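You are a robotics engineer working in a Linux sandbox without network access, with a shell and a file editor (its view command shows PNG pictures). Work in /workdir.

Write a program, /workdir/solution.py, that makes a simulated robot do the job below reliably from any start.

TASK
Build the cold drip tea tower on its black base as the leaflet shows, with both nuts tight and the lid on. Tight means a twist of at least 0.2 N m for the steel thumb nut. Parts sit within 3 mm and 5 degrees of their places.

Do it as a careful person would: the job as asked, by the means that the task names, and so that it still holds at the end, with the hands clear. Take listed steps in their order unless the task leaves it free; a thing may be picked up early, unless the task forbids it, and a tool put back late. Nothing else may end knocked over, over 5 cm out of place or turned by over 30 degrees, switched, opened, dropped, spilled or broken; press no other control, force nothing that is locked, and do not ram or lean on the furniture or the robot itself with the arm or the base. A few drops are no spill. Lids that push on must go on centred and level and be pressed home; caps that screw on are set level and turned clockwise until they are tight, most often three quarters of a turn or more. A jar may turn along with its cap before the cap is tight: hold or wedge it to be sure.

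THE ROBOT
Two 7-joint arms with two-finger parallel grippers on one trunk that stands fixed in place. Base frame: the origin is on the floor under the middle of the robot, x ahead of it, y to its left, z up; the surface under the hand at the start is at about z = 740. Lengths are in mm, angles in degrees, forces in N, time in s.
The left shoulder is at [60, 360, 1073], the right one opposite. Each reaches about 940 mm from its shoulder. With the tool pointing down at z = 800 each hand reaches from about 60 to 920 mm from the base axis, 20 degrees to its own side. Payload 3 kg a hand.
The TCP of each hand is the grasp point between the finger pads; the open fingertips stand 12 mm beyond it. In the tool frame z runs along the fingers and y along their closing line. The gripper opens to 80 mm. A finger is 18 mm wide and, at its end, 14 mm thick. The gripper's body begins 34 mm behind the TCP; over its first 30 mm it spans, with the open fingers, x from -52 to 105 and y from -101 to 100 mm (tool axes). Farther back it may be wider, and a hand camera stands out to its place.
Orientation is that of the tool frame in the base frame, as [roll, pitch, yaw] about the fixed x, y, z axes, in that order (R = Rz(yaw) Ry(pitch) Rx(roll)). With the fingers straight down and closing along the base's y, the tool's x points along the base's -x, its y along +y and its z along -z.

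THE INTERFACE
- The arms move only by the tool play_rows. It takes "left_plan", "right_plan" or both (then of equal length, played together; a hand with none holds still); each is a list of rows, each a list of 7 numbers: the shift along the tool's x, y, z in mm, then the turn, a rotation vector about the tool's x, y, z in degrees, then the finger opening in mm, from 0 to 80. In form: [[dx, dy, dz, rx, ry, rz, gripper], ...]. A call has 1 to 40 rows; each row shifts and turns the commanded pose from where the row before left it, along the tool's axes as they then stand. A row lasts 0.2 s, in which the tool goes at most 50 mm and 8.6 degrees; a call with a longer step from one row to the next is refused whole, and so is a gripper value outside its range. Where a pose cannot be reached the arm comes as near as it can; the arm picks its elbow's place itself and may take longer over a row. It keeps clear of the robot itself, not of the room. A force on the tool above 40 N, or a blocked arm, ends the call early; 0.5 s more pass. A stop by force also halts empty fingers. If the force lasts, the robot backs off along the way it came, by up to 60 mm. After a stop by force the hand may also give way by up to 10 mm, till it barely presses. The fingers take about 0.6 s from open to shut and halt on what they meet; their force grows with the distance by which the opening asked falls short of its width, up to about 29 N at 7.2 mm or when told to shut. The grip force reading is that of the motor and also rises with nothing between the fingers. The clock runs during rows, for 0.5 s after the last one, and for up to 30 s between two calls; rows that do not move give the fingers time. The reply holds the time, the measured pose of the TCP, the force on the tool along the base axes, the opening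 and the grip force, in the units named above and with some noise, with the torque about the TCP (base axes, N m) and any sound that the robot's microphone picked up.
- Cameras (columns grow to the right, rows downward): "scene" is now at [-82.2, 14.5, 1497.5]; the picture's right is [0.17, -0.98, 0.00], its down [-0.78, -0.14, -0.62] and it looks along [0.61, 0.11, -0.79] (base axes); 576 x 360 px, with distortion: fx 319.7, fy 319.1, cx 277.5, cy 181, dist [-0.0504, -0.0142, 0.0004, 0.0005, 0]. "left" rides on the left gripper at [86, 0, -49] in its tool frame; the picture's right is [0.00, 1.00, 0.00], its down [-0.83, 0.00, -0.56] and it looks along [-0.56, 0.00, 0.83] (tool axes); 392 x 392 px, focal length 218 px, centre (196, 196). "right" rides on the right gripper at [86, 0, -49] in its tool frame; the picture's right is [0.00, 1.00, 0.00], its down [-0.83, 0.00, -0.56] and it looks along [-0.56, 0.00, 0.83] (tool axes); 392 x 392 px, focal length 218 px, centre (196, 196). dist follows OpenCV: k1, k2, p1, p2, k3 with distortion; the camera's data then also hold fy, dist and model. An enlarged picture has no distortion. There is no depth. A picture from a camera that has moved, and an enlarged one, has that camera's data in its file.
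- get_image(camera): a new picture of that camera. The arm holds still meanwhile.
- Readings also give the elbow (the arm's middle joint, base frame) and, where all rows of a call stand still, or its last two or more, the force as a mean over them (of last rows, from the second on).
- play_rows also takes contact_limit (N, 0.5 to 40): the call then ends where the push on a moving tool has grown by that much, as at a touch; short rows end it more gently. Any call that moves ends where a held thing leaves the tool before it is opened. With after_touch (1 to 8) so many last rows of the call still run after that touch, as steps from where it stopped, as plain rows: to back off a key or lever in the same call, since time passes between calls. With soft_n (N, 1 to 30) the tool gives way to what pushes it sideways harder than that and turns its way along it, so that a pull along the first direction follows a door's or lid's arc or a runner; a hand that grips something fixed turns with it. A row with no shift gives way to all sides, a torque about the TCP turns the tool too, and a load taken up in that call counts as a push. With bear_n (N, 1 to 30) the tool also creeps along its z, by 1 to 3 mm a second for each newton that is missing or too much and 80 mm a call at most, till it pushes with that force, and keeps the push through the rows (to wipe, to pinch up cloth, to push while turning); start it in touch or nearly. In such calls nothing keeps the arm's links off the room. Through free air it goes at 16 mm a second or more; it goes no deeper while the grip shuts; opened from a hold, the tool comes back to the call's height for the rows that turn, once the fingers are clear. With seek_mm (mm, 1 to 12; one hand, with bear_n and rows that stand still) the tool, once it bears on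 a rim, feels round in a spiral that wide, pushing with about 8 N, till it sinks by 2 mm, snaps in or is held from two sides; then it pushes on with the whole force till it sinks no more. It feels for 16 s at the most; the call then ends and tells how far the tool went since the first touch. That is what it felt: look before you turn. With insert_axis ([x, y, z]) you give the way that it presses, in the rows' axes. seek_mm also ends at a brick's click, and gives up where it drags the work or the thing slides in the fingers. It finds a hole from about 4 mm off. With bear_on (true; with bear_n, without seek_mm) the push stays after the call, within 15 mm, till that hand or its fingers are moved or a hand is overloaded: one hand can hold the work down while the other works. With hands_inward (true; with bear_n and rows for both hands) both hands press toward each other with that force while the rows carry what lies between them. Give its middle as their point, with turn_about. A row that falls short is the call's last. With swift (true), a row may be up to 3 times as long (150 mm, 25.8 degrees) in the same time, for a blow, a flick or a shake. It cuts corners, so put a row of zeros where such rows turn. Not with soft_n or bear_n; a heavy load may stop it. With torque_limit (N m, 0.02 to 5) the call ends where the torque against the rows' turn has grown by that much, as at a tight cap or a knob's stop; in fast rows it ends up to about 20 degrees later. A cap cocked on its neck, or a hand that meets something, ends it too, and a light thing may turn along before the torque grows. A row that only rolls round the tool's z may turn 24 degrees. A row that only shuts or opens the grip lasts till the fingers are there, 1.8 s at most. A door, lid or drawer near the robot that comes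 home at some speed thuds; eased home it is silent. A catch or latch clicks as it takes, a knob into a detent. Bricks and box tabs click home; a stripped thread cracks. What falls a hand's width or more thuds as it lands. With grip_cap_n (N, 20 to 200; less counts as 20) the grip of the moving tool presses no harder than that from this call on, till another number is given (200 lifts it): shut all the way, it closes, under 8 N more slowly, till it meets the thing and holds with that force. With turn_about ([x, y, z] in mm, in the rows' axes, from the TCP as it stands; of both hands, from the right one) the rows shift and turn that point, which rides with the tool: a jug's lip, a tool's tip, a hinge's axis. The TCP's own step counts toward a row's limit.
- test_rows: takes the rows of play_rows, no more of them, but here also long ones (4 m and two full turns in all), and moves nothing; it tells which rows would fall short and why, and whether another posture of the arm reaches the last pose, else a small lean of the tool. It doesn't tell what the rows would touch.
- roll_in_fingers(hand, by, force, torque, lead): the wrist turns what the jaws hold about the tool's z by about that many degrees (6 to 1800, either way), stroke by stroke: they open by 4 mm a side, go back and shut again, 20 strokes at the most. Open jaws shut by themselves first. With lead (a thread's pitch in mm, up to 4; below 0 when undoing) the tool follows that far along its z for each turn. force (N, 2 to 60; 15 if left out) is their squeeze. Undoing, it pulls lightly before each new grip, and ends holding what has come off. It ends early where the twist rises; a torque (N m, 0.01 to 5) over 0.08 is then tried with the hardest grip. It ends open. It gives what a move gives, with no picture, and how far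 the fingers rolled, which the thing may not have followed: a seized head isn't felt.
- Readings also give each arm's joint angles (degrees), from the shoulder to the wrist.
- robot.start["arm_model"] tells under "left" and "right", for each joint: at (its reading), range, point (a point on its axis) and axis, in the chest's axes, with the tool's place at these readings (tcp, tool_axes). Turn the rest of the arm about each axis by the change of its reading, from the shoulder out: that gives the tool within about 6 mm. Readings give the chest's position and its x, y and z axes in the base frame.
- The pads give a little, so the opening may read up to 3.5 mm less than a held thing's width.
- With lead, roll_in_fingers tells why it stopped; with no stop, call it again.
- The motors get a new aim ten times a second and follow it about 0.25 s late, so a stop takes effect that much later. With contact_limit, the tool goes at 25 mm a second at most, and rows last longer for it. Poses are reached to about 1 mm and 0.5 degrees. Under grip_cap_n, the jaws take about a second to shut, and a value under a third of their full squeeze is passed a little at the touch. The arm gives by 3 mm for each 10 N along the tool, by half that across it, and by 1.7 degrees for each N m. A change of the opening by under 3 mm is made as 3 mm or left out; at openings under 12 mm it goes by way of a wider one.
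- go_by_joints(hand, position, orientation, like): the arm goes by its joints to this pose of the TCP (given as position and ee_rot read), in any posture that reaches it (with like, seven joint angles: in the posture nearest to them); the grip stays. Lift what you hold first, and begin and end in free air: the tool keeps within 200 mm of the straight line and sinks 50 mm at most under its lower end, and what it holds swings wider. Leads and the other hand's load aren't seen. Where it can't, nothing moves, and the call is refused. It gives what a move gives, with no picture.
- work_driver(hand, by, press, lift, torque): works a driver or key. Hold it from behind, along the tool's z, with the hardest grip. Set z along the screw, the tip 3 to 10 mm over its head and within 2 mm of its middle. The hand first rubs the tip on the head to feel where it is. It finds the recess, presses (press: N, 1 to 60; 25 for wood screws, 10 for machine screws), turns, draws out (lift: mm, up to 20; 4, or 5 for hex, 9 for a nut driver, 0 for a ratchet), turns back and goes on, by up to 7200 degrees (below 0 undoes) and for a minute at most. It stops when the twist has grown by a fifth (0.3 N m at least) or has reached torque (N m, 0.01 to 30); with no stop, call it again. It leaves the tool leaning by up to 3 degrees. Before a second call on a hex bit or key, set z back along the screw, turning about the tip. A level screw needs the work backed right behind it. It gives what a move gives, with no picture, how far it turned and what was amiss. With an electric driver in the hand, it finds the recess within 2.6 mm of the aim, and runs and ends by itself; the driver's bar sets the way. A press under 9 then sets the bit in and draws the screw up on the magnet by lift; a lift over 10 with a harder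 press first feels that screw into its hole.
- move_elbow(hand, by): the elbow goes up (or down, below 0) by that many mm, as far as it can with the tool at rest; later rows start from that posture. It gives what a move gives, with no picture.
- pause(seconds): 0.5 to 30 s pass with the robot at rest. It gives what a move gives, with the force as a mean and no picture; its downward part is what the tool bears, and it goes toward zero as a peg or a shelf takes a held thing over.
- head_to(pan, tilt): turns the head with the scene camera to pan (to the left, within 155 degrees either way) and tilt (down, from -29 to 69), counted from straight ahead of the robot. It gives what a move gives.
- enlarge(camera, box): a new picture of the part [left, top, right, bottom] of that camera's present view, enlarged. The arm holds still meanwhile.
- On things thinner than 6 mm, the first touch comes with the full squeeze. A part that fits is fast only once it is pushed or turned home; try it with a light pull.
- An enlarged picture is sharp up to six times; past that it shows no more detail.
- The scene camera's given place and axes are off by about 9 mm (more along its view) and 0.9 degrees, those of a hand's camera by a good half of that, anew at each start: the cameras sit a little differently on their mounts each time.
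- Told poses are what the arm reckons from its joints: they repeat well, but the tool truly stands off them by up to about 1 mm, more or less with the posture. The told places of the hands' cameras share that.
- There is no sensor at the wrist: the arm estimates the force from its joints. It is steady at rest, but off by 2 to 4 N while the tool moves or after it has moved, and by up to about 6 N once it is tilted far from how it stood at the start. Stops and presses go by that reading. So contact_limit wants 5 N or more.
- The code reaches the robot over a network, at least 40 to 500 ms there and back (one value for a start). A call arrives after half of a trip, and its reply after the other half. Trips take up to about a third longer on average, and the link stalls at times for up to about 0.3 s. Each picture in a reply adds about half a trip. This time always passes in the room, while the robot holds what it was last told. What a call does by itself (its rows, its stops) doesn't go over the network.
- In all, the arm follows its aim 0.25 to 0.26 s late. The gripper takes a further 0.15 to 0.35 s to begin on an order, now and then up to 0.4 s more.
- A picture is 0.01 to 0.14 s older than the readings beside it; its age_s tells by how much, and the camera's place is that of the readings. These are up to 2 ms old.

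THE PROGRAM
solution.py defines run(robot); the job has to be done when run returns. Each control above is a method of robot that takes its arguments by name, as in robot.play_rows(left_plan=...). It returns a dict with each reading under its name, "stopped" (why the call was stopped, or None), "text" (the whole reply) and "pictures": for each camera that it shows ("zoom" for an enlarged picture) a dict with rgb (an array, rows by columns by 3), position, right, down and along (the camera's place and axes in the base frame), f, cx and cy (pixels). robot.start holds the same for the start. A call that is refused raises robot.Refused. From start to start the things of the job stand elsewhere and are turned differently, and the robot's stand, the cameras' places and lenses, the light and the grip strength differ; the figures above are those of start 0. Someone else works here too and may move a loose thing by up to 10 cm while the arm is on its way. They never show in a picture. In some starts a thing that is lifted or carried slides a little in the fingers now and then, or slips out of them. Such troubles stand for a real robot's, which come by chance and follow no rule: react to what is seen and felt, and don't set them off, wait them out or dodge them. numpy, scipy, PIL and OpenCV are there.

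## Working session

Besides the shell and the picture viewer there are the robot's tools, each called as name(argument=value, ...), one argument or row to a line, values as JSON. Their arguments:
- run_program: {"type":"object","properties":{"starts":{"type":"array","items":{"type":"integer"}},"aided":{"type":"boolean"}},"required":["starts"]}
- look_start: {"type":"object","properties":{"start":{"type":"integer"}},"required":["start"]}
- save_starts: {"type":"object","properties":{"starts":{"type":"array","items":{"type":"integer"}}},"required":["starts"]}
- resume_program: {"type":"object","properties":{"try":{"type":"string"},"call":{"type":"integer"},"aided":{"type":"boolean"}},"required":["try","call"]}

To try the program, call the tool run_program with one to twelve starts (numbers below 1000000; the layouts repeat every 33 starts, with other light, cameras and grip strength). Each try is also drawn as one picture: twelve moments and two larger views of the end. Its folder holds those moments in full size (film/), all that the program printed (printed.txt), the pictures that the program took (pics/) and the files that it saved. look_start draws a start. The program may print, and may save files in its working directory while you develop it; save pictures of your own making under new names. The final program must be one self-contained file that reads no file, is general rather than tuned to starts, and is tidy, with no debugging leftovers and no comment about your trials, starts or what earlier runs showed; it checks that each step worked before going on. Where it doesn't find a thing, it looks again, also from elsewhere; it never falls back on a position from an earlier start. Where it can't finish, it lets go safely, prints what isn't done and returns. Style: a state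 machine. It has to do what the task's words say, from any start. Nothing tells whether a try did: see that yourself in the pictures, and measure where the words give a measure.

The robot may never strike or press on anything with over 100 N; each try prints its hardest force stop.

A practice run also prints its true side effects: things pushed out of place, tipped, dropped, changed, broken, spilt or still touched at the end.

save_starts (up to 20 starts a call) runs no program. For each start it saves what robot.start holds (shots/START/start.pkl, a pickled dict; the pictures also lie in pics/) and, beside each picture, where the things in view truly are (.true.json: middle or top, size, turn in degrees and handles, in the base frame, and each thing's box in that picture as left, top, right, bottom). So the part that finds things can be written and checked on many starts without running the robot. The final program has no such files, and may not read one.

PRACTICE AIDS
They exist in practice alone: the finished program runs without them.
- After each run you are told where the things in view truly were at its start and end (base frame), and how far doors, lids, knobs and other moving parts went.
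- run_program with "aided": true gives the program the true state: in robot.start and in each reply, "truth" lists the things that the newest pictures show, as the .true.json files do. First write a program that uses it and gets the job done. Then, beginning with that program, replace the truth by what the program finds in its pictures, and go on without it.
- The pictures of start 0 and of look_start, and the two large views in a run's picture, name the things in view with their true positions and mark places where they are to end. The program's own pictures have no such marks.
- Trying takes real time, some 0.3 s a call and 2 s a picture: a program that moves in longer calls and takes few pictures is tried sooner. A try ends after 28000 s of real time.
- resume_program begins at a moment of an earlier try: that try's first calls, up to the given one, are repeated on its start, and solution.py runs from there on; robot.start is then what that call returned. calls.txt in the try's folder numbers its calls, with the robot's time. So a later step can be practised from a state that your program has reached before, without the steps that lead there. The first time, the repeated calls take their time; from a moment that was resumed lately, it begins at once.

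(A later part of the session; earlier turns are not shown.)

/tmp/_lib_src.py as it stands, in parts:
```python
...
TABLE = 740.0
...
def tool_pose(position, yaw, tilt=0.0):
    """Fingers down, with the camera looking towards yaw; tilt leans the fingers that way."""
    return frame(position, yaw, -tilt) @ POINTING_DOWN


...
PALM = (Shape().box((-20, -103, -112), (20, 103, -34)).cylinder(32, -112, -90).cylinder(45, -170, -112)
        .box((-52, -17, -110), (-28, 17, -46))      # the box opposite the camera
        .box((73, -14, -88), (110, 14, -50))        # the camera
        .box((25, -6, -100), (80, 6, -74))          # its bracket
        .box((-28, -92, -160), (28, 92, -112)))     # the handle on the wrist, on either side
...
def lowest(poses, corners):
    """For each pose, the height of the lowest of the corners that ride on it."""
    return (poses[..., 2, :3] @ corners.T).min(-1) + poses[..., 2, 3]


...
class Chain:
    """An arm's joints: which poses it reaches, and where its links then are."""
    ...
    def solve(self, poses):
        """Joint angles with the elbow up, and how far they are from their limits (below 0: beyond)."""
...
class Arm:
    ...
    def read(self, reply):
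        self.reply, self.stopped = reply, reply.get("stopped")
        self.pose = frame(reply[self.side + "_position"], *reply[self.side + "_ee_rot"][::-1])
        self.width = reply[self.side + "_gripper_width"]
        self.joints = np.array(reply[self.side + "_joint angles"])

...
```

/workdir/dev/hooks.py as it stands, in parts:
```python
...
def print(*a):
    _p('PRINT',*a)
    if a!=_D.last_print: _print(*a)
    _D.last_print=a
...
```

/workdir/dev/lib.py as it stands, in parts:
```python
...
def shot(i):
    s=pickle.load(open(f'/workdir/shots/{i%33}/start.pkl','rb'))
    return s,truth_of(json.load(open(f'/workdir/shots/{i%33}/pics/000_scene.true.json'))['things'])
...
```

```bash
cd /workdir && cat src/f_planner.py
```

```text
# ---------------------------------------------------------------------------------------------
# Grips, and the choice among them
# ---------------------------------------------------------------------------------------------

# pose is the tool's in the part's frame; seats tells whether the part can go into the tower so.
# Slanted fingers may stay short of that pose, and take a far part with their tips.
# A rough grip is not square to the part, which may turn as the fingers shut.
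Grip = namedtuple("Grip", "pose width opening cost seats short rough", defaults=(False, 0.0, False))
# lift is the way from the pose back to where the hand is free.
Pick = namedtuple("Pick", "arm grip pose lift merit")
# tool is the tool's pose for letting go of a part, and pose the part's after that.
Rest = namedtuple("Rest", "tool pose lift useful")
# The tool looks at a far part from lookout, goes beside it to start, and sweeps that way along push.
Stroke = namedtuple("Stroke", "lookout start push way merit")

HOVER = 100.0
MOST_TILT = 51.0
TIP_GAP = 2.5               # between the fingertips and what a part rests on
EASY_REACH = 860.0          # from a shoulder, as seen from above
RAKE_GAP = 7.0              # between a raking shelf and the part, before a stroke
RAKE_HOVER = 150.0


def far_grips(pose, width, opening):
    return [Grip(pose, width, opening, 8 + short, short=short) for short in (6, 12, 17, 21)
            if short < 11 + width / 5]


def round_grips(height, slanted_height, width, opening):
    """Grips on a standing round part; slanted ones reach farther."""
    grips = [Grip(tool_pose((0, 0, height), 0), width, opening, 0, True)]
    for tilt in (-15, 15, -22, 22, -30, 30, -38, 38, -45, 45):
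        grips.append(Grip(tool_pose((0, 0, slanted_height), 0, tilt), width, opening, abs(tilt) / 6))
    grips.append(Grip(tool_pose((0, 0, slanted_height), 0, -22), width, opening, 14, short=6))
    return grips + far_grips(tool_pose((0, 0, slanted_height), 0, -47), width, opening)


def shelf_grips(hole, low):
    """Grips on a shelf.  If it sits low, the hand passes the posts only with a finger in its hole."""
    inner = np.sqrt(hole ** 2 - 9 ** 2)
    grips = [Grip(tool_pose((0, y, 14.5), 0), 29 - inner, 43 - inner, 20 * (not low), True)
             for y in (-(29 + inner) / 2, (29 + inner) / 2)]
    for x, tilt in itertools.product((0, -30, 30, -60, 60), (0, -18, 18, -33, 33, -44, 44)):
        cost = abs(tilt) / 6 + abs(x) / 15
        grips.append(Grip(tool_pose((x, 0, 15 + 2 * bool(tilt)), 0, tilt), 58, 80, cost, not (low or cost)))
    for tilt in (0, -12, 12, -22, 22, -32, 32, -42, 42):
        inner = np.sqrt(hole ** 2 - (9 + abs(tilt) / 14) ** 2)
        pose = tool_pose(((82 + inner) / 2, -tilt / 12, 16.5), 90, tilt)
        grips.append(Grip(pose, 82 - inner, 80, 8 + abs(tilt) / 3))
    return grips


STANDING_GRIPS = {
    "flask": round_grips(48, 46, 56, 76),
    "dark shelf": shelf_grips(19, low=True),
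    "green glass": round_grips(64, 70, 52, 76),
    "sieve": round_grips(57, 53, 14, 40),
    "pale shelf": shelf_grips(16, low=False),
    "first nut": round_grips(16, 17, 25, 48),
    "second nut": round_grips(16, 17, 25, 48),
    "blue glass": round_grips(80, 86, 58, 80),
    "lid": round_grips(28, 29, 18, 44),
}
RAKE_GRIPS = [Grip(tool_pose((x, 0, 17), 0, tilt), 58, 80, 0)
              for x, tilt in ((-75, 30), (-75, 18), (75, -30), (75, -18))]
# For fallen parts: the grip's height on the axis where the fingers lean against it by 45, 90
# and 135 degrees, the width there, and the opening.
FALLEN_GRIPS = {
    "flask": ((44, 28, 16), 56, 76),
    "green glass": ((64, 50, 28), 52, 74),
    "sieve": ((49, 49, 49), 14, 40),
    "first nut": ((15, 10, 6), 25, 48),
    "second nut": ((15, 10, 6), 25, 48),
    "blue glass": ((82, 55, 29), 58, 80),
    "lid": ((10, 10, 8), 59, 80),
}


def grips_for(name, pose):
    if not posture(pose) or name not in FALLEN_GRIPS:
        return STANDING_GRIPS[name]
    (heights, width, opening), grips = FALLEN_GRIPS[name], []
    for slant, side in itertools.product((0, -15, 15, -30, 30, -38, 38, -45, 45, -50, 50), (-1, 1)):
        tilt = wrapped(side * (lean(pose) + slant))
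        tool = tool_pose((0, 0, np.interp(abs(tilt), (45, 90, 135), heights)), 0, tilt)
        grips.append(Grip(tool, width, opening, abs(slant) / 6))
        grips += far_grips(tool, width, opening)[:3] if abs(slant) == 45 else []
    return grips


def rough_grips(name, pose):
    """Grips from any side on a part that lies; they only serve to bring it to a better spot."""
    shape, grips = SHAPES[name], []
    middle = apply(pose, shape.middle)
    for yaw, tilt in itertools.product(range(0, 360, 15), (0, -25, 25, 45)) if posture(pose) == 1 else ():
        tool = inverse(pose) @ tool_pose(middle, yaw, tilt)
        local = apply(inverse(tool), shape.corners)
        width = np.ptp(local[:, 1])
        if width < 75:
            tool = tool @ frame((0, local[:, 1].min() + width / 2, 0))
            grips += [Grip(tool, width, min(80, width + 14), abs(tilt) / 6 + short, short=short, rough=True)
                      for short in ((0, 12) if tilt == 45 else (0,))]
    return grips


def workable(tools):
    """Which of the tool poses point down enough, with a closing line that is level enough."""
    return (tools[..., 2, 2] < -np.cos(np.radians(MOST_TILT))) & (abs(tools[..., 2, 1]) < 0.45)


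def ways_to_rest(shape, grip_pose, opening):
    """For a part held so: pairs of the tool's pose at letting go and the part's, most upright first.

    They are counted from a point of the table.  The part may be let go a little tipped.
    """
    ways = []
    for rest in shape.leans:
        for share, side in itertools.product((0, 0.5, -0.5, 1, -1), (1, -1) if 0 < rest < 180 else (1,)):
            tool = shape.resting(side * rest + share * shape.steady) @ grip_pose
            short = max(0.0, 1.5 - lowest(tool, finger_shape(round(opening)).corners))
            if workable(tool) and short < 4 and lowest(tool, PALM.corners) + short > 3.5:
                ways.append((shifted(tool, short * UP), shape.resting(side * rest)))
            if not shape.steady:
                break
    return ways


def way_back(pick, load):
    """The way to rest in which a part is let go as it lay before; if it was propped up, it will sink."""
    shape, pose = load.shape, pick.pose @ load.pose
    back = inverse(frame((*apply(pose, shape.middle)[:2], lowest(pose, shape.corners))))
    rest = min(shape.leans, key=lambda angle: abs(angle - lean(pose)))
    return back @ pick.pose, frame(yaw=bearing(pose[:3, 2])) @ shape.resting(rest)


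def best_pose(arm, poses, cloud, opening, lift):
    """Of some tool poses that are come at from above, the index of the roomiest, and its merit."""
    ways = np.linspace(0, lift, int(lift / 35) + 2)
    joints, ease = arm.chain.solve(backed(poses[:, None], ways).reshape(-1, 4, 4))
    joints, ease = joints.reshape(len(poses), -1, 7), ease.reshape(len(poses), -1).min(1)

    def merit_of(index, count):
        gap = arm.chain.gaps(joints[index, :count], cloud, opening).min() if ease[index] >= 0 else 0.0
        return 12 * np.log(min(gap, 40) / 3) + 6 * np.log(min(ease[index] + 1, 40)) if gap > 2.5 else -np.inf

    # The whole way down is checked only for those that are best at its end.
    merits, checked = [merit_of(index, 1) for index in range(len(poses))], set()
    while (best := int(np.argmax(merits))) not in checked:
        merits[best] = merit_of(best, len(ways))
        checked.add(best)
    return best, merits[best]


# The wrist's twist, the hand's height, and the direction in which the camera then sees the base.
BASE_VIEWS = ((0, 1130, 0, 0), (-70, 1070, 0.5, -0.3), (-30, 1070, -0.5, -0.3), (30, 1050, 0, -0.45),
              (90, 1070, 0.5, -0.3), (125, 1070, -0.5, -0.3))


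class Planner:
    """Chooses hands, grips and places."""

    def __init__(self, scene, arms):
        self.scene, self.arms = scene, arms
        self.failed = []            # the picks with which the next part could not be taken

    def cloud(self, arm, *left_out):
        """What that arm has to keep clear of while the other is stowed."""
        return np.vstack([cloud_of(self.scene.bodies(*left_out))]
                         + [other.stowed for other in self.arms if other is not arm])

    def cloud_at_seat(self, arm, step):
        return self.cloud(arm, step.part, *[step.support] * bool(step.rim))

    def lift(self, point):
        """How far the hand has to rise from a part that rests at the point till it is free."""
        return max(HOVER, (self.scene.tower_top() + 30 - point[2]) * self.scene.over_base(point, 125))

    def views_of_base(self, arm):
        """Tool poses that show the base from several sides and distances."""
        middle, cloud, found = self.scene.places["base"][:3, 3] + 105 * UP, self.cloud(arm), []
        outwards = bearing(middle - arm.chain.shoulder)
        for twist, height, aside, down in BASE_VIEWS:
            for share, tilt in itertools.product((1.0, 0.75, 0.5), (0, 10, 20)):
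                pose = tool_pose((0, 0, height), outwards + share * twist * arm.chain.sense, tilt)
                camera = pose @ CAMERA_MOUNT
                ray, way = camera[:3, :3] @ [aside * arm.chain.sense, down, 1], middle - camera[:3, 3]
                pose = shifted(pose, way - ray * way[2] / ray[2])
                joints, ease = arm.chain.solve(pose[None])
                if ease[0] > 8 and arm.chain.gaps(joints, cloud, 80)[0] > ROOM:
                    found.append(pose)
                    break
        return found

    def seating(self, arm, step, grip_pose, opening):
        """The best tool pose that seats the part held so, and its merit."""
        seat = self.scene.seat(step)
        poses = seat @ SHAPES[step.part].spins @ grip_pose
        lift = self.scene.tower_top() + 30 - seat[2, 3]
        index, merit = best_pose(arm, poses, self.cloud_at_seat(arm, step), opening, lift)
        return poses[index], merit

    def seaters(self, step):
        """The pairs of arm and grip that can seat the part, or rake with it, each with its merit."""
        if step.rakes:
            merits = [(arm, grip, self.stroke(arm, step, inverse(grip.pose)).merit)
                      for arm in self.arms for grip in RAKE_GRIPS]
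        else:
            merits = [(arm, grip, self.seating(arm, step, grip.pose, grip.width + 6)[1])
                      for arm in self.arms for grip in STANDING_GRIPS[step.part] if grip.seats]
        return [entry for entry in merits if np.isfinite(entry[2])]

    def excess(self, points):
        """How far the points are beyond the easy reach of both hands, to which the leaflet is in the way."""
        (leaflet, pose), excesses = self.scene.body("leaflet"), []
        for arm in self.arms:
            outwards = (points - arm.chain.shoulder) * [1, 1, 0]
            room = leaflet.distance(apply(inverse(pose), points + 110 * (UP - unit(outwards))))
            excesses.append(np.maximum(0, length(outwards) - EASY_REACH) + np.maximum(0, 125 - room))
        return np.minimum(*excesses)

    def stroke(self, arm, step, held):
        """The sweep by which the side of a shelf, held so, best pushes the far part towards the robot."""
        part, middle = self.scene.body(step.rakes), self.scene.middle(step.rakes)
        held = held @ frame(yaw=180 * (inverse(held)[0, 3] < 0))        # with its x towards the hand
        cloud = np.vstack([self.cloud(arm, step.part, step.rakes), self.scene.clutter])
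        near = cloud[length(cloud[:, :3] - middle) < 250]
        near[:, 2] = TABLE + 11     # nothing may get under the shoulder of a glass
        cloud, load = np.vstack([cloud, near]), Body(SHAPES[step.part], held)
        ways, best = np.arange(0, 150, 10), Stroke(None, None, None, 0, -np.inf)
        for side, turn, overhang in itertools.product((1, -1), range(-12, 78, 4), (26, 12)):
            shelf = frame((*middle[:2], TABLE + 4), bearing(arm.chain.shoulder - middle) + side * turn)
            push = -side * shelf[:3, 1]
            aside = ((middle - corners_of(part)) @ push).max() + 29 + RAKE_GAP
            start = shelf @ frame((82 - overhang, side * aside, 0)) @ inverse(held)
            lookout = shifted(start, RAKE_HOVER * UP - 40 * push)
            shifts = np.maximum(0, ways - RAKE_GAP)[:, None] * push
            local = apply(inverse(part.pose), near[:, :3] - shifts[:, None])
            room = (part.shape.distance(local) - near[:, 3]).min(1, initial=25)
            gains = self.excess(middle) - self.excess(middle + shifts)
            merits = np.where(gains > 8, gains + 2 * room - ways / 6 + overhang / 4, -np.inf)
            if merits.max() <= best.merit:
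                continue
            way_in = [lookout, *backed(start, np.linspace(0, RAKE_HOVER, 5))]
            if arm.chain.solve(np.array(way_in))[1].min() < 1:
                continue
            joints, ease = arm.chain.solve(shifted(start, ways[:, None] * push))
            for index, way in enumerate(ways):
                if ease[index] < 1 or room[index] < min(room[0] - 1, -2) or (
                        arm.chain.gaps(joints[index, None], cloud, 58, load)[0] < 3):
                    break
                if merits[index] > best.merit:
                    best = Stroke(lookout, start, push, way, merits[index])
        return best

    def picks(self, step, pose, choices):
        """The ways to take the part at that pose, best first; a choice is an arm, a grip and a merit."""
        shape, found = SHAPES[step.part], []
        level = lowest(pose, shape.corners)
        lift = self.lift(np.r_[pose[:2, 3], level])
        if step.rim and self.scene.in_seat(step, pose):
            level = self.scene.seat(step, step.rim)[2, 3] - TIP_GAP / 2
            clouds = {arm: self.cloud_at_seat(arm, step) for arm in self.arms}
        else:
            clouds = {arm: self.cloud(arm, step.part) for arm in self.arms}
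        for arm, grip, bonus in choices:
            tools = pose @ shape.spins @ grip.pose
            tools = shifted(tools, -grip.short * unit(tools[:, :3, 2] * [1, 1, 0]))
            deep = np.maximum(0, level + TIP_GAP - lowest(tools, finger_shape(round(grip.opening)).corners))
            tools = backed(tools, deep / way_out(tools)[:, 2].clip(0.1))[workable(tools) & (deep < 10)]
            for failed in (pick.pose for pick in self.failed if pick.arm is arm):
                tools, bonus = tools[abs((tools - failed) * [40, 40, 40, 1]).max((1, 2)) > 15], bonus - 15
            if len(tools):
                index, merit = best_pose(arm, tools, clouds[arm], grip.opening, lift)
                merit += bonus - grip.cost - 20 * abs(tools[index, 2, 1]) - 50 * arm.camera.dazzled
                found += [Pick(arm, grip, tools[index], lift, merit)] if np.isfinite(merit) else []
        return sorted(found, key=lambda pick: -pick.merit)

    def useful_picks(self, step, pose, seaters):
        """The picks that get a standing part into the tower, or a fallen one more upright."""
        if not posture(pose):
            return self.picks(step, pose, seaters)
        choices = []
        for grip in grips_for(step.part, pose):
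            ways = ways_to_rest(SHAPES[step.part], grip.pose, grip.opening)
            if ways and posture(ways[0][1]) < posture(pose):
                choices += [(arm, grip, 0.0) for arm in self.arms]
        return self.picks(step, pose, choices)

    def spots(self, name):
        """Poses on the table with room around them for the part, the best first."""
        shape, cloud = SHAPES[name], cloud_of(self.scene.bodies(name))
        level, found = np.column_stack([cloud[:, :2], np.full(len(cloud), TABLE + 5)]), []
        yaws = np.arange(0, 180, 30) if shape.symmetry == 180 else [0]
        for x, y, yaw in grid(np.arange(280, 820, 35), np.arange(-420, 420, 35), yaws):
            pose = frame((x, y, TABLE), yaw)
            room = length(level - pose[:3, 3]).min() - shape.radius
            if shape.symmetry == 180 and -55 < room < 70:
                room = shape.distance(apply(inverse(pose), level)).min()
            if room > 22 and self.scene.on_table((x, y), 90):
                found.append((apart(pose, self.scene.places["base"])[0] / 10 - min(room, 70), pose))
        return [pose for _, pose in sorted(found, key=lambda entry: entry[0])]

    def relay(self, step, pick, load, seaters):
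        """Where to set a held part down, as upright as can be, so that it can go on from there."""
        arm, opening, spots = pick.arm, pick.grip.opening, self.spots(step.part)[:90]
        cloud, best, most = self.cloud(arm, step.part), None, -np.inf
        ways = ways_to_rest(load.shape, inverse(load.pose), opening)
        for tool, resting in ways if ways and not pick.grip.rough else [way_back(pick, load)]:
            good = tried = 0
            for spot in spots:
                placings, lift = spot @ load.shape.spins, self.lift(spot[:3, 3])
                index, merit = best_pose(arm, placings @ tool, cloud, opening, lift)
                if np.isfinite(merit):
                    onward = self.useful_picks(step, placings[index] @ resting, seaters)
                    good, tried = good + bool(onward), tried + 1
                    merit += onward[0].merit - good if onward else -1000
                    rest = Rest(placings[index] @ tool, placings[index] @ resting, lift, bool(onward))
                    best, most = (rest, merit) if merit > most else (best, most)
                if good == 8 or tried == 24:
                    break
            if good:
                break
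        return best

    def detours(self, step, pose, useful):
        """Picks for setting a part down elsewhere, each with the worst posture that is worth it."""
        for pick in useful[:6]:
            yield pick, posture(pose) - 1
        for grips in (grips_for, rough_grips):
            choices = itertools.product(self.arms, grips(step.part, pose), [0.0])
            for pick in self.picks(step, pose, choices)[:6]:
                yield pick, posture(pose)

    def choose(self, step):
        """How to take the part, if it can be taken, and whether it can go straight to its use."""
        shape, pose, seaters = *self.scene.body(step.part), self.seaters(step)
        if not seaters:
            return None, False
        useful = self.useful_picks(step, pose, seaters)
        if useful and not posture(pose):
            return useful[0], True
        for pick, worst in self.detours(step, pose, useful):
            load = Body(shape, inverse(pick.pose) @ shape.aligned(pose, pick.pose))
            rest = self.relay(step, pick, load, seaters)
            if rest and rest.useful and posture(rest.pose) <= worst:
                return pick, False
        return None, False
```

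```bash
cd /workdir && cat src/d_arm.py
```

```text
# ---------------------------------------------------------------------------------------------
# The arms
# ---------------------------------------------------------------------------------------------

CAMERA_MOUNT = frame((86.0, 0.0, -49.2), yaw=90.0, roll=-34.17)
CAMERA_FOCAL, CAMERA_SIZE = 218.3, 392
ELBOW_STRAIGHT = 27.0
TOUCH = 6.0                 # the force, in N, that counts as a touch
ROOM = 22.0                 # the gap that a travelling arm keeps where it can
SELF_MARGIN = 30.0
# Spheres that cover the forearm: how far back from the wrist, how far aside, and the radius.
FOREARM = ((0, -8, 50), (0, 25, 50), (0, 60, 51), (0, 92, 50), (45, 92, 48), (90, 85, 46), (135, 70, 48),
           (175, 40, 58), (215, 15, 62), (255, 0, 62), (300, 0, 62), (345, 0, 62))

Leg = namedtuple("Leg", "stops gap")


class Chain:
    """An arm's joints: which poses it reaches, and where its links then are."""

    def __init__(self, start, side):
        model = start["arm_model"][side]
        chest = pose_of(start["chest position"], np.transpose(start["chest axes"]))
        self.points = apply(chest, model["point"])
        self.axes = unit(np.array(model["axis"]) @ chest[:3, :3].T)
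        self.tool = chest @ pose_of(model["tcp"], np.transpose(model["tool_axes"]))
        self.at, self.limits = np.array(model["at"]), np.array(model["range"], float)
        self.limits[3, 0] = ELBOW_STRAIGHT + 3
        self.shoulder, self.sense = self.points[0], np.sign(self.axes[0, 2])
        self.middle_twist = -self.sense * self.limits[6].mean()

    def forward(self, joints):
        """The tool's poses, and each joint's point and axis."""
        turn, shift = np.tile(np.eye(3), (len(joints), 1, 1)), np.zeros((len(joints), 3))
        points, axes = [], []
        for point, axis, angle in zip(self.points, self.axes, (joints - self.at).T):
            points.append(turn @ point + shift)
            axes.append(turn @ axis)
            turn = turn @ rotation(angle[:, None] * axis)
            shift = points[-1] - turn @ point
        return pose_of(shift, turn) @ self.tool, np.stack(points, 1), np.stack(axes, 1)

    def coordinates(self, poses):
        """Tool poses as bearing, radius and height from the shoulder, wrist twist and two leans."""
        offset = poses[:, :3, 3] - self.shoulder
        azimuth = np.degrees(np.arctan2(offset[:, 1], offset[:, 0]))
        turn = poses[:, :3, :3] @ POINTING_DOWN[:3, :3].T
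        leans = unit(np.cross(turn[:, 2], UP)) * np.degrees(np.arccos(np.clip(turn[:, 2, 2:], -1, 1)))
        level = turn @ rotation(-leans)
        yaw = np.degrees(np.arctan2(level[:, 1, 0], level[:, 0, 0]))
        twist = self.middle_twist + wrapped(yaw - azimuth - self.middle_twist)
        return np.column_stack([azimuth, length(offset[:, :2]), poses[:, 2, 3], twist, leans[:, :2]])

    def poses(self, coordinates):
        azimuth, radius, z, twist, lean_x, lean_y = np.transpose(coordinates)
        x = self.shoulder[0] + radius * np.cos(np.radians(azimuth))
        y = self.shoulder[1] + radius * np.sin(np.radians(azimuth))
        turn = rotation((azimuth + twist)[:, None] * UP) @ rotation(np.column_stack([lean_x, lean_y, 0 * z]))
        return pose_of(np.column_stack([x, y, z]), turn @ POINTING_DOWN[:3, :3])

    def between(self, first, last, pace):
        """Tool poses, one for each row, that lead from one pose to another and come to rest."""
        start, end = self.coordinates(np.array([first, last]))
        change = end - start
        way = length(np.array([np.radians(change[0]) * max(start[1], end[1]), change[1], change[2]]))
        turn = abs(change[0] + change[3]) + length(change[4:])
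        count = int(1.5 * max(way / pace, turn / 8)) + 1
        time = np.minimum(np.arange(1, count + 2)[:, None] / count, 1)
        return self.poses(start + time ** 2 * (3 - 2 * time) * change)

    def solve(self, poses):
        """Joint angles with the elbow up, and how far they are from their limits (below 0: beyond)."""
        coordinates, free = self.coordinates(poses), [0, 1, 3, 4, 5, 6]
        joints = np.tile([0.0, 10.0, 0.0, 110.0, 0.0, 60.0, 0.0], (len(poses), 1))
        joints[:, 0], joints[:, 6] = self.sense * coordinates[:, 0], -self.sense * coordinates[:, 3]
        for _ in range(16):
            tools, points, axes = self.forward(joints)
            turn = rotation_vector(poses[:, :3, :3] @ tools[:, :3, :3].transpose(0, 2, 1))
            error = np.hstack([poses[:, :3, 3] - tools[:, :3, 3], 200 * np.radians(turn)])
            change = np.concatenate([np.cross(axes, tools[:, None, :3, 3] - points), 200 * axes], 2)[:, free]
            normal = change @ change.transpose(0, 2, 1) + 20 * np.eye(6)
            step = np.degrees(np.linalg.solve(normal, change @ error[..., None])[..., 0])
            joints[:, free] += step / np.maximum(1, abs(step).max(1, keepdims=True) / 25)
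            joints[:, 3] = np.maximum(joints[:, 3], ELBOW_STRAIGHT + 2)
        ease = np.minimum(joints - self.limits[:, 0], self.limits[:, 1] - joints).min(1)
        return joints, np.where(length(error) < 1, ease, -length(error))

    def spheres(self, joints):
        """The tool's poses, and spheres (x, y, z, radius) that cover the arm from elbow to wrist."""
        tools, points, axes = self.forward(joints)
        elbow, wrist, inwards = points[:, 3], points[:, 4], self.sense * axes[:, 5]
        forearm = unit(axes[:, 4] * np.sign(((elbow - wrist) * axes[:, 4]).sum(1, keepdims=True)))
        balls = [(wrist + back * forearm + aside * inwards, radius) for back, aside, radius in FOREARM]
        balls += [(elbow, 85)] + [(tools[:, :3, 3] - back * tools[:, :3, 2], 48) for back in (180, 210, 245)]
        balls.append(((balls[0][0] + balls[-2][0]) / 2, 48))
        balls = [np.column_stack([centre, np.full(len(centre), radius)]) for centre, radius in balls]
        return tools, np.stack(balls, 1)

    def cloud(self, joints):
        """The arm and its hand in one posture, with the margin by which the other arm keeps off."""
        tools, balls = self.spheres(joints[None])
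        column = [[*self.shoulder - drop * UP, 125] for drop in range(-70, 350, 70)]
        return np.vstack([balls[0], cloud_of([Body(PALM, tools[0])]), column]) + [0, 0, 0, SELF_MARGIN]

    def gaps(self, joints, cloud, opening, load=None):
        """For each posture, the least gap to the cloud and, but for the fingers, to the table."""
        gaps = []
        for pose, balls in zip(*self.spheres(joints)):
            local = apply(inverse(pose), cloud[:, :3])
            near = length(local - [0, 0, -50]) < 220 + cloud[:, 3]
            local, radii = local[near], cloud[near, 3]
            high = cloud[cloud[:, 2] + cloud[:, 3] > balls[:, 2].min() - 120]
            found = [lowest(pose, PALM.corners) - TABLE, PALM.distance(local) - radii,
                     finger_shape(round(opening)).distance(local) - radii,
                     length(high[:, None, :3] - balls[:, :3]) - high[:, 3:] - balls[:, 3]]
            if load:
                found += [load.shape.distance(apply(inverse(load.pose), local)) - radii,
                          lowest(pose, corners_of(load)) - TABLE]
            gaps.append(min(values.min(initial=60) for values in found))
        return np.array(gaps)


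class Arm:
    """One arm with its gripper and its camera."""

    def __init__(self, robot, side):
        self.robot, self.side = robot, side
        self.chain, self.camera = Chain(robot.start, side), Camera()
        self.outwards = np.sign(self.chain.shoulder[1])
        self.home = tool_pose((340, 525 * self.outwards, 1220), 0)
        self.stowed = self.chain.cloud(self.chain.solve(self.home[None])[0][0])
        self.opening = 80.0         # the commanded opening
        self.load = None            # the held body, in the tool's frame
        self.read(robot.start)
        self.aim = self.pose        # the commanded pose, from which rows are counted

    def read(self, reply):
        self.reply, self.stopped = reply, reply.get("stopped")
        self.pose = frame(reply[self.side + "_position"], *reply[self.side + "_ee_rot"][::-1])
        self.width = reply[self.side + "_gripper_width"]
        self.joints = np.array(reply[self.side + "_joint angles"])

    def check_load(self):
        if self.load and (self.width < self.opening + 3 or "left the tool" in (self.stopped or "")):
            self.load = None
            raise Trouble("the part has left the fingers")

    @property
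    def held(self):
        """The held body where it now is."""
        return Body(self.load.shape, self.pose @ self.load.pose)

    def corners(self):
        """Of the hand and its load, in the tool's frame."""
        loads = [corners_of(self.load)] if self.load else []
        return np.vstack([PALM.corners, finger_shape(round(self.width)).corners, *loads])

    # ----- short moves, by rows

    def play(self, poses, **options):
        """Plays a row for each pose, and tells whether all of them ran."""
        for first in range(0, len(poses), 40):
            rows, aim = [], self.aim
            for pose in poses[first:first + 40]:
                step, aim = inverse(aim) @ pose, pose
                rows.append(np.r_[step[:3, 3], rotation_vector(step[:3, :3]), self.opening].tolist())
            self.read(self.robot.play_rows(**{self.side + "_plan": rows}, **options))
            distance, angle = apart(aim, self.pose)
            self.aim = self.pose if self.stopped or distance > 3 or angle > 1 else aim
            self.check_load()
            if self.stopped or distance > 15 or angle > 5:
                return False
        return True

    def refresh(self):
        """Takes new readings; they tell whether the load is still there."""
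        self.play([self.aim])

    def glide(self, goal, pace, **options):
        return self.play(self.chain.between(self.aim, goal, pace), **options)

    def go(self, goal, pace=40.0):
        if not self.glide(goal, pace):
            raise Trouble(f"the {self.side} arm was stopped ({self.stopped or 'out of reach'})")

    def rise(self, way, pace=25.0):
        self.go(shifted(self.aim, way * UP), pace)

    def steer(self, goal, point=(0, 0, 0), tolerance=0.4, tries=4):
        """Corrects the pose in small steps till a point that rides on the tool is where it belongs."""
        for attempt in range(tries):
            error = apply(goal, point) - apply(self.pose, point)
            turn = rotation_vector(goal[:3, :3] @ self.pose[:3, :3].T)
            if length(error * [1, 1, 0.3]) < tolerance and length(turn) < 1.1 * tolerance:
                break
            gain = 0.9 if attempt == 0 and length(error) > 1.5 else 0.6
            axes = rotation(gain * turn * (length(turn) > 0.5 * tolerance)) @ self.aim[:3, :3]
            nearer = pose_of(apply(self.aim, point) + gain * error - axes @ point, axes)
            if not self.glide(nearer, 4.0, contact_limit=TOUCH):
                break

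    def lower(self, stretches, limit=TOUCH, up=UP):
        """Goes down by stretches of (way, way in a row), and tells whether it touched something."""
        steps = [way / np.ceil(way / pace) for way, pace in stretches if way > 0
                 for _ in range(int(np.ceil(way / pace)))]
        return not self.play([shifted(self.aim, -way * up) for way in np.cumsum(steps)], contact_limit=limit)

    def feel_in(self):
        """Feels around under a light push till the load sinks on."""
        self.play([self.aim] * 2, bear_n=TOUCH, seek_mm=2.0)
        self.aim = self.pose

    # ----- long moves, by the joints

    def leg(self, start, end, cloud, floor=0.0, first=None):
        """The stops between two sets of coordinates, and the least gap on the way through them."""
        change = abs(end - start)
        count = int(max(change[0] / 50, change[1:3].max() / 260, length(change[4:]) / 55)) + 2
        poses = self.chain.poses(np.linspace(start, end, count))
        joints, ease = self.chain.solve(poses)
        if first is not None:
            joints[0], ease[0] = first, 0
        if ease.min() < 0:
            return Leg([], -np.inf)
        path = np.vstack([np.linspace(a, b, int(max(abs(b - a) / [2, 2, 2, 2, 5, 5, 8])) + 2)
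                          for a, b in zip(joints, joints[1:])])
        if lowest(self.chain.forward(path)[0], self.corners()).min() < floor:
            return Leg([], -np.inf)
        gaps = self.chain.gaps(path, cloud, self.width, self.load)
        # A leg out of a tight place is as good as it can be if it gets no tighter.
        gap = ROOM if not floor and gaps.min() > gaps[0] - 1 else gaps.min()
        return Leg(list(zip(poses, joints)), min(gap, ROOM))

    def exits(self, place, height, cloud, first=None):
        """The two best legs from a place up to a height, each with the coordinates of its end."""
        twists = place[3], np.clip(place[3], self.chain.middle_twist - 145, self.chain.middle_twist + 145)
        ends = [(place[0], np.clip(place[1], 330, radius), height, twist, *share * place[4:].round(1))
                for twist, share, radius in itertools.product(twists, (1, 0), (900, 740, 620, 500))]
        legs = [(self.leg(place, end, cloud, first=first), end) for end in np.array([*dict.fromkeys(ends)])]
        return sorted((entry for entry in legs if entry[0].gap > 3), key=lambda entry: -entry[0].gap)[:2]

    def route(self, goal, cloud, floor):
        """The stops of the lowest way to the goal that is in reach and has room all along."""
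        start, end = self.chain.coordinates(np.array([self.pose, goal]))
        best = Leg([], 3.0)
        for height in max(start[2], end[2]) + np.array([0, 40, 80, 130, 190, 260, 340]):
            exits = self.exits(start, height, cloud, self.joints), self.exits(end, height, cloud)
            for (up, over_start), (down, over_end) in itertools.product(*exits):
                over = self.leg(over_start, over_end, cloud, floor)
                gap = min(up.gap, over.gap, down.gap)
                if gap > best.gap:
                    best = Leg(up.stops[1:] + over.stops[1:] + down.stops[-2::-1], gap)
                if best.gap >= ROOM:
                    return best.stops
        if not best.stops:
            raise Trouble(f"the {self.side} arm has no free way")
        return best.stops

    def travel(self, goal, cloud, floor):
        """Goes to the goal; on the level part of the way, hand and load stay over the floor."""
        for pose, joints in self.route(goal, cloud, floor):
            if max(apart(self.aim, pose)) > 1.5:
                self.swing(pose, joints)

    def swing(self, pose, joints, splits=3):
        """Goes to the pose by the joints; a way that the robot refuses is asked for in halves."""
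        angles = Rotation.from_matrix(pose[:3, :3]).as_euler("xyz", degrees=True)
        try:
            self.read(self.robot.go_by_joints(hand=self.side, position=pose[:3, 3].tolist(),
                                              orientation=angles.tolist(), like=joints.tolist()))
        except self.robot.Refused:
            if not splits:
                raise
            halfway = (self.joints + joints) / 2
            self.swing(self.chain.forward(halfway[None])[0][0], halfway, splits - 1)
            self.swing(pose, joints, splits - 1)
            return
        arrived = not self.stopped and apart(self.pose, pose)[0] < 5
        self.aim = pose if arrived else self.pose
        self.check_load()
        if not arrived:
            raise Trouble(f"the {self.side} arm was stopped on its way ({self.stopped})")

    # ----- the fingers and the camera

    def set_fingers(self, opening):
        self.opening = float(np.clip(opening, 0, 80))
        self.refresh()

    def take(self, load, grip):
        """Shuts the fingers on a body, and tells whether they hold it."""
        self.set_fingers(grip.width + 0.5)
        self.set_fingers(0 if grip.rough else grip.width - 12)
        held = self.width > 3 if grip.rough else -7 < self.width - grip.width < 3
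        self.load = load if held else None
        return held

    def let_go(self, opening):
        self.load = None
        self.set_fingers(min(opening, self.width + 3.5))
        self.set_fingers(opening)

    def screw(self, torque, pitch):
        """Turns on what the fingers hold, and tells whether it has got that tight."""
        self.load = None
        self.read(self.robot.roll_in_fingers(hand=self.side, by=1800, force=15, torque=torque, lead=pitch))
        self.aim, self.opening = self.pose, self.width
        return "torque asked for" in (self.stopped or "")

    def unwind(self):
        """Rolls the hand where it is till its wrist is well inside its range."""
        twist, sense = self.joints[6], np.sign(self.chain.axes[6] @ self.chain.tool[:3, 2])
        turn = sense * (np.clip(twist, *self.chain.limits[6] + [70, -70]) - twist)
        self.play([self.aim @ frame(yaw=yaw) for yaw in np.linspace(0, turn, int(abs(turn) / 7) + 2)[1:]])

    def frame_around(self, points, room=1.1):
        """The part of the camera's picture that holds the points; None for all of it."""
        local = apply(inverse(self.pose @ CAMERA_MOUNT @ self.camera.mount), points)
        pixels = CAMERA_SIZE / 2 + CAMERA_FOCAL * local[:, :2] / np.maximum(local[:, 2:], 1)
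        pixels = np.clip(pixels, 0, CAMERA_SIZE)
        side = int(np.clip(room * np.ptp(pixels, axis=0).max() + 8, 66, CAMERA_SIZE))
        left, top = np.clip((pixels.min(0) + pixels.max(0) - side) / 2, 0, CAMERA_SIZE - side).astype(int)
        return (left, top, left + side, top + side) if side < 0.9 * CAMERA_SIZE else None

    def look(self, box=None):
        """A picture from the hand's camera, or of a part of its view."""
        if box is None:
            picture = self.robot.get_image(camera=self.side)["pictures"][self.side]
        else:
            picture = self.robot.enlarge(camera=self.side, box=[*map(int, box)])["pictures"]["zoom"]
        view, expected = View(picture, self.camera), self.pose @ CAMERA_MOUNT
        turn = rotation_vector(view.told[:3, :3] @ expected[:3, :3].T)
        self.camera.offsets.append(((view.told - expected)[:3, 3], turn, expected[:3, :3]))
        view.place()
        view.tool = view.nominal @ inverse(CAMERA_MOUNT)
        hand = (HOUSING, finger_shape(round(self.width)))
        view.riders = [Body(shape, inverse(CAMERA_MOUNT)) for shape in hand]
        return view

    def look_at(self, *bodies, room=1.1):
        return self.look(self.frame_around(corners_of(*bodies), room))
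```

```bash
cd /workdir && cat dev/dry.py; cat build.py; ls runs/052_start5037 | head -60; cat runs/052_start5037/printed.txt | head -40
```

```text
"""dry.py all | fallen N [part] : kinematic dry run, vision replaced by the truth"""
exec(open('/workdir/dev/lib.py').read())
import io,contextlib
class Refused(Exception): pass
class Fake:
    Refused=Refused
    def __init__(s,start):
        s.start=start; s.r={k:v for k,v in start.items() if k not in('pictures',)}; s.calls=0; s.notes=[]; s.swings=0
        s.pose={a:frame(start[a+'_position'],*start[a+'_ee_rot'][::-1]) for a in('left','right')}
    def reply(s,side,joints,stopped=None):
        p=s.pose[side]; s.calls+=1
        s.r[side+'_position']=p[:3,3].copy(); s.r[side+'_ee_rot']=Rotation.from_matrix(p[:3,:3]).as_euler('xyz',degrees=True)
        s.r[side+'_joint angles']=joints; s.r['stopped']=stopped
        return dict(s.r)
    def arm(s,side): return s.b.arms[side=='right']
    def play_rows(s,left_plan=None,right_plan=None,**k):
        side='left' if left_plan else 'right'; rows=left_plan or right_plan; arm=s.arm(side); ps=[]
        for r in rows:
            if length(np.array(r[:3]))>50 or length(np.array(r[3:6]))>8.6: raise Refused(str(r))
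            s.pose[side]=s.pose[side]@motion(np.array(r[:6])); ps.append(s.pose[side])
        j,e=arm.chain.solve(np.array(ps))
        if e.min()<-3: s.notes.append(f'{s.state}:{s.b.steps[0].part} ease {e.min():.0f}')
        w=rows[-1][6]; pk=s.b.pick
        if pk and pk.arm is arm and (arm.load or s.state=='grasp') : w=max(w,pk.grip.width-1.5)
        s.r[side+'_gripper_width']=w
        if s.b.steps and 'base' in s.b.scene.places:
            st=s.b.step; g=arm.chain.gaps(j[::3],s.b.planner.cloud_at_seat(arm,st) if st.rim and st.support in s.b.scene.places else s.b.planner.cloud(arm,st.part),w).min()
            if g<1.5: s.notes.append(f'{s.state}:{st.part} gap {g:.1f}')
        return s.reply(side,j[-1])
    def go_by_joints(s,hand,position,orientation,like):
        s.pose[hand]=frame(position,*orientation[::-1]); s.swings+=1; return s.reply(hand,np.array(like))
    def roll_in_fingers(s,hand,**k):
        s.r[hand+'_gripper_width']=37; return s.reply(hand,s.r[hand+'_joint angles'],'torque asked for')
Arm.look=lambda *a,**k:None
for n in('locate','confirm','adjust','find_in_tower'): setattr(Scene,n,lambda *a,**k:True)
Scene.find_in_tower=lambda s,st,v:st.part in s.places
Scene.find_clutter=lambda s,*a:setattr(s,'clutter',s.clutter if s.clutter is not None else np.zeros((0,4))); Scene.review=lambda *a:[]; Scene.inspect=lambda *a:True; Builder.sight_part=lambda *a:True; Builder.load_in=lambda b,v:b.arm.held
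Builder.measure_load=lambda b,v:b.arm.held
def _cal(b):
    for arm in b.arms:
        vs=b.planner.views_of_base(arm)
        if len(vs)<5: b.robot.notes.append(f'{arm.side} {len(vs)} views')
        for p in vs: b.travel(arm,p)
    return State.SURVEY
def _survey(b):
    if len(b.scene.places)>1: return State.FINISH
    for x,y,z,yaw,tilt in VIEWPOINTS:
        for arm in b.arms[::-1]: b.travel(arm,tool_pose((x,y*arm.outwards,z),-yaw*arm.outwards,tilt))
        b.scene.places=dict(b.T)
    return State.CHOOSE
def _base(b): b.scene.places['base']=b.T['base']; return State.CALIBRATE
Builder.calibrate=_cal; Builder.survey=_survey; Builder.find_base=_base
for st in State:
    if st is not State.DONE:
        def w(name):
            f=getattr(Builder,name)
            def g(b):
                b.robot.state=name; r=f(b)
                if name=='approach': b.robot.picks.append(f"{b.step.part.replace(' glass','').replace(' shelf','')[:6]}:{b.arm.side[0]}{'' if b.direct else '*'}{b.pick.grip.width:.0f}/{180-lean(b.pick.pose):.0f}/L{lean(b.scene.places[b.step.part]):.0f}")
                return r
            setattr(Builder,name,g)
        w(st.value)
RouteGap=[]
_route=Arm.route
def make(i):
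    s,T=shot(i); r=Fake(s); b=r.b=Builder(r); b.T=T; r.picks=[]
    b.scene.table=cv2.convexHull(np.float32([[200,-400],[1100,-400],[1100,440],[200,440]]))
    return r,b,T
def go(r,b,tag):
    t=time.time(); o=io.StringIO()
    with contextlib.redirect_stdout(o): b.run()
    print(tag,f'{time.time()-t:.0f}s c{r.calls} sw{r.swings}',' '.join(p for p in r.picks if '*' in p or 'pale' in p or sys.argv[1]!='all'),sorted(set(r.notes)) or '',o.getvalue().replace('The tower is built.','').replace('\n',' | ')[:260],flush=True)
PICS=[]
_stroke=Builder.rake
def _rk(b):
    m=b.scene.middle(b.step.rakes)
    if os.environ.get('PIC'):
        st=b.planner.stroke(b.arm,b.step,b.arm.load.pose)
        if st.way: PICS.append(topview(b.scene.places,[Body(s,q) for w in (0,st.way) for t in [shifted(st.start,w*st.push)] for s,q in ((PALM,t),(b.arm.load.shape,t@b.arm.load.pose))],str(seed)))
    try: r=_stroke(b)
    except Trouble:
        import traceback; b.robot.notes.append(traceback.format_exc().split('in rake')[1][:90].replace('\n','')); raise
    n=b.step.rakes or b.steps[0].part
    b.robot.picks.append(f"[{b.arm.side[0]} {length(b.scene.middle(n)-m):.0f} ex{b.planner.excess(b.scene.middle(n)):.0f}]"); return r
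Builder.rake=_rk
if sys.argv[1]=='far':
    MOST_PICKS=9; MOST_TROUBLES=0
    for seed in eval(sys.argv[2]):
        rng=np.random.default_rng(seed); i=seed%33; r,b,T=make(i)
        k=rng.choice([0,2])*(seed!=138); st=STEPS[k]; sh=SHAPES[st.part]
        b.scene.places=dict(T)
        for s in STEPS[:k]: b.scene.places[s.part]=b.scene.seat(s); b.scene.built.append(s.part)
        b.steps=list(STEPS[k:5])
        while True:
            p=frame((rng.uniform(880,1000),rng.uniform(-200,200),TABLE))
            if 55<b.planner.excess(p[:3,3])<125 and min(o.shape.distance(apply(inverse(o.pose),apply(p,sh.corners))).min() for o in b.scene.bodies(st.part))>8: break
        b.scene.places[st.part]=p
        if seed==138:
            d=load('/workdir/runs/045_start138/d002_clutter.pkl'); b.scene.places=d['places']; b.scene.clutter=d['clutter']; p=d['places']['flask']
        def park(b=b):
            for a in b.arms: b.robot.go_by_joints(a.side,a.home[:3,3],[180,0,180],a.chain.solve(a.home[None])[0][0]); a.read(dict(b.robot.r)); a.aim=a.pose
            return State.CHOOSE
        b.park=park; b.check=lambda b=b:(b.steps.clear(),State.DONE)[1]
        go(r,b,f'{seed} {p[:2,3].round()} r{min(length((p[:3,3]-a.chain.shoulder)[:2]) for a in b.arms):.0f}')
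        if os.environ.get('PIC'): PICS.append(topview(b.scene.places,[],f'{seed} end')); sheet(PICS,'/workdir/v/a.png',4,480)
elif sys.argv[1]=='all':
    for i in (range(33) if len(sys.argv)<3 else eval(sys.argv[2])):
        r,b,T=make(i); go(r,b,i)
elif sys.argv[1]=='fallen':
    for seed in eval(sys.argv[2]):
        rng=np.random.default_rng(seed); i=seed%33; r,b,T=make(i)
        k=rng.choice([0,2,3,5,7,8]) if len(sys.argv)<4 else [s.part for s in STEPS].index(sys.argv[3]); st=STEPS[k]; sh=SHAPES[st.part]
        b.scene.places=dict(T)
        for s in STEPS[:k]: b.scene.places[s.part]=b.scene.seat(s); b.scene.built.append(s.part)
        b.steps=[st]
        while True:
            ang=rng.choice(sh.leans[1:]); p=frame(T[st.part][:3,3]+[*rng.normal(size=2)*30,0],rng.uniform(0,360))@sh.resting(ang)
            if min(o.shape.distance(apply(inverse(o.pose),apply(p,sh.corners))).min() for o in b.scene.bodies(st.part))>3: break
        b.scene.places[st.part]=p
        def park(b=b):
            for a in b.arms: b.robot.go_by_joints(a.side,a.home[:3,3],[180,0,180],a.chain.solve(a.home[None])[0][0]); a.read(dict(b.robot.r)); a.aim=a.pose
            return State.CHOOSE
        b.park=park
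        go(r,b,f'{seed} r{min(length((p[:3,3]-a.chain.shoulder)[:2]) for a in b.arms):.0f}')
"""python3 build.py [final] [quiet] [stop=state:part] [resume=runs/NNN_startS/sXXXX_state.pkl] [exp=file]"""
import sys,glob,pickle,re
opt=dict((a.split('=',1)+[1])[:2] for a in sys.argv[1:])
src='\n\n'.join(open(f).read().strip('\n')+'\n' for f in sorted(glob.glob('/workdir/src/*.py')))
if 'final' not in opt:
    res=None
    if 'resume' in opt:
        d=pickle.load(open(opt['resume'],'rb')); n=int(re.search(r'start(\d+)',opt['resume']).group(1))
        s=pickle.load(open(f'/workdir/shots/{n%33}/start.pkl','rb')); s.pop('pictures'); d['start']=s; res=pickle.dumps(d)
    src+=f"\nVERBOSE={'quiet' not in opt}\nSTOP_AT={tuple(opt['stop'].replace('+',' ').split(':')) if 'stop' in opt else None}\nRESUME={res!r}\n"
    src+=f"DROP={opt['drop'].split(',') if 'drop' in opt else []}\nDROP_TILT={opt.get('tilt',20)}\n"
    src+=open('/workdir/dev/hooks.py').read()
    if 'exp' in opt: src+=open(opt['exp']).read()
open('/workdir/solution.py','w').write(src); compile(src,'solution.py','exec'); print(len(src.split('\n')),'lines')
calls.txt
d011_survey.pkl
d012_measure.pkl
d013_measure.pkl
d014_measure.pkl
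d016_clutter.pkl
d019_survey.pkl
d021_clutter.pkl
d024_survey.pkl
d026_clutter.pkl
d029_survey.pkl
d031_clutter.pkl
d034_survey.pkl
d036_clutter.pkl
d039_survey.pkl
d041_clutter.pkl
d044_survey.pkl
d046_clutter.pkl
d049_survey.pkl
d051_clutter.pkl
d054_survey.pkl
d056_clutter.pkl
d059_survey.pkl
d061_clutter.pkl
film
film.png
log.txt
o001_sight.jpg
o002_find_blue_glass.jpg
o003_find_green_glass.jpg
o004_find_flask.jpg
o005_find_pale_shelf.jpg
o006_find_dark_shelf.jpg
o007_find_lid.jpg
o008_find_sieve.jpg
o009_find_first_nut.jpg
o010_find_second_nut.jpg
o012_confirm_flask.jpg
o013_confirm_flask.jpg
o014_find_flask.jpg
o015_inspect_flask.jpg
o017_confirm_base.jpg
o018_find_flask.jpg
o020_inspect_flask.jpg
o022_confirm_base.jpg
o023_find_flask.jpg
o025_inspect_flask.jpg
o027_confirm_base.jpg
o028_find_flask.jpg
o030_inspect_flask.jpg
o032_confirm_base.jpg
o033_find_flask.jpg
o035_inspect_flask.jpg
o037_confirm_base.jpg
o038_find_flask.jpg
o040_inspect_flask.jpg
o042_confirm_base.jpg
o043_find_flask.jpg
o045_inspect_flask.jpg
o047_confirm_base.jpg
scout, flask: the part is out of reach
Not done; these are not in the tower: flask, dark shelf, green glass, sieve, pale shelf, first nut, second nut, blue glass, lid.
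calls 563 pics 191 t 1120 cpu 392
```

```bash
cd /workdir && export OMP_NUM_THREADS=1 && cat > dev/t50.py <<'EOF'
exec(open('/workdir/dev/lib.py').read())
s,T=shot(5037%33)
ch=Chain(s,'left'); print(ch.limits)
for h in (46,52):
  for tilt in (38,47,52,56,60,65,70):
    best=0
    rs=np.arange(800,1000,2.)
    for side in (-1,1):
      poses=np.array([tool_pose((60+r,360,TABLE+h),0 if side<0 else 180,side*tilt*-1 if False else side*tilt) for r in rs])
      for yaw in (0,180):
        poses=np.array([tool_pose((60+r,360,TABLE+h),yaw,side*tilt) for r in rs])
        if poses[0,0,2]<0: continue
        j,e=ch.solve(poses); ok=rs[e>=0]
        print(h,tilt,side,yaw,'max r',ok.max() if len(ok) else None,'j',j[e>=0][-1].round() if len(ok) else j[0].round(),'palm',round(lowest(poses[0],PALM.corners)-TABLE))
EOF
python3 dev/t50.py
```

```text
[[-164.  164.]
 [ -99.   99.]
 [-164.  164.]
 [  30.  174.]
 [-164.  164.]
 [ -33.  179.]
 [-209.  119.]]
46 38 -1 180 max r 892.0 j [  -0.   85.    0.   35.   -0.   22. -180.] palm 50
46 38 1 0 max r 892.0 j [-0. 85.  0. 35. -0. 22.  0.] palm 18
46 47 -1 180 max r 898.0 j [  -0.   88.    0.   34.   -0.   10. -180.] palm 39
46 47 1 0 max r 898.0 j [-0. 88.  0. 34. -0. 11.  0.] palm 0
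46 52 -1 180 max r 898.0 j [  -0.   90.    0.   34.   -0.    4. -180.] palm 33
46 52 1 0 max r 898.0 j [-0. 90.  0. 34. -0.  4.  0.] palm -10
46 56 -1 180 max r 896.0 j [  -0.   91.    0.   34.   -0.   -1. -180.] palm 29
46 56 1 0 max r 896.0 j [-0. 91.  0. 34. -0. -1.  0.] palm -17
46 60 -1 180 max r 892.0 j [   0.   92.    0.   36.    1.   -7. -181.] palm 24
46 60 1 0 max r 892.0 j [ 0. 92.  0. 36.  0. -7. -0.] palm -24
46 65 -1 180 max r 886.0 j [   0.   94.    0.   35.    0.  -14. -180.] palm 18
46 65 1 0 max r 886.0 j [  0.  94.   0.  35.   0. -14.  -0.] palm -33
46 70 -1 180 max r 878.0 j [   0.   97.    0.   33.    0.  -19. -180.] palm 13
46 70 1 0 max r 878.0 j [ -0.  97.   0.  33.   0. -19.  -0.] palm -40
52 38 -1 180 max r 894.0 j [  -0.   85.    0.   34.   -0.   23. -180.] palm 56
52 38 1 0 max r 894.0 j [-0. 85.  0. 34. -0. 23.  0.] palm 24
52 47 -1 180 max r 900.0 j [  -0.   88.    0.   34.   -0.   11. -180.] palm 45
52 47 1 0 max r 900.0 j [-0. 88.  0. 34. -0. 11.  0.] palm 6
52 52 -1 180 max r 900.0 j [  -0.   90.    0.   34.   -0.    5. -180.] palm 39
52 52 1 0 max r 900.0 j [-0. 90.  0. 34. -0.  5.  0.] palm -4
52 56 -1 180 max r 898.0 j [  -0.   90.    0.   35.   -0.   -1. -180.] palm 35
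52 56 1 0 max r 898.0 j [-0. 91.  0. 35. -0. -1.  0.] palm -11
52 60 -1 180 max r 896.0 j [  -0.   94.    0.   31.   -1.   -5. -179.] palm 30
52 60 1 0 max r 896.0 j [-0. 94.  0. 31. -0. -5.  0.] palm -18
52 65 -1 180 max r 890.0 j [   0.   96.    0.   30.    0.  -11. -180.] palm 24
52 65 1 0 max r 890.0 j [  0.  96.   0.  30.   0. -11.  -0.] palm -27
52 70 -1 180 max r 880.0 j [   0.   95.    0.   35.    0.  -20. -180.] palm 19
52 70 1 0 max r 880.0 j [ -0.  95.   0.  35.   0. -20.  -0.] palm -34
```

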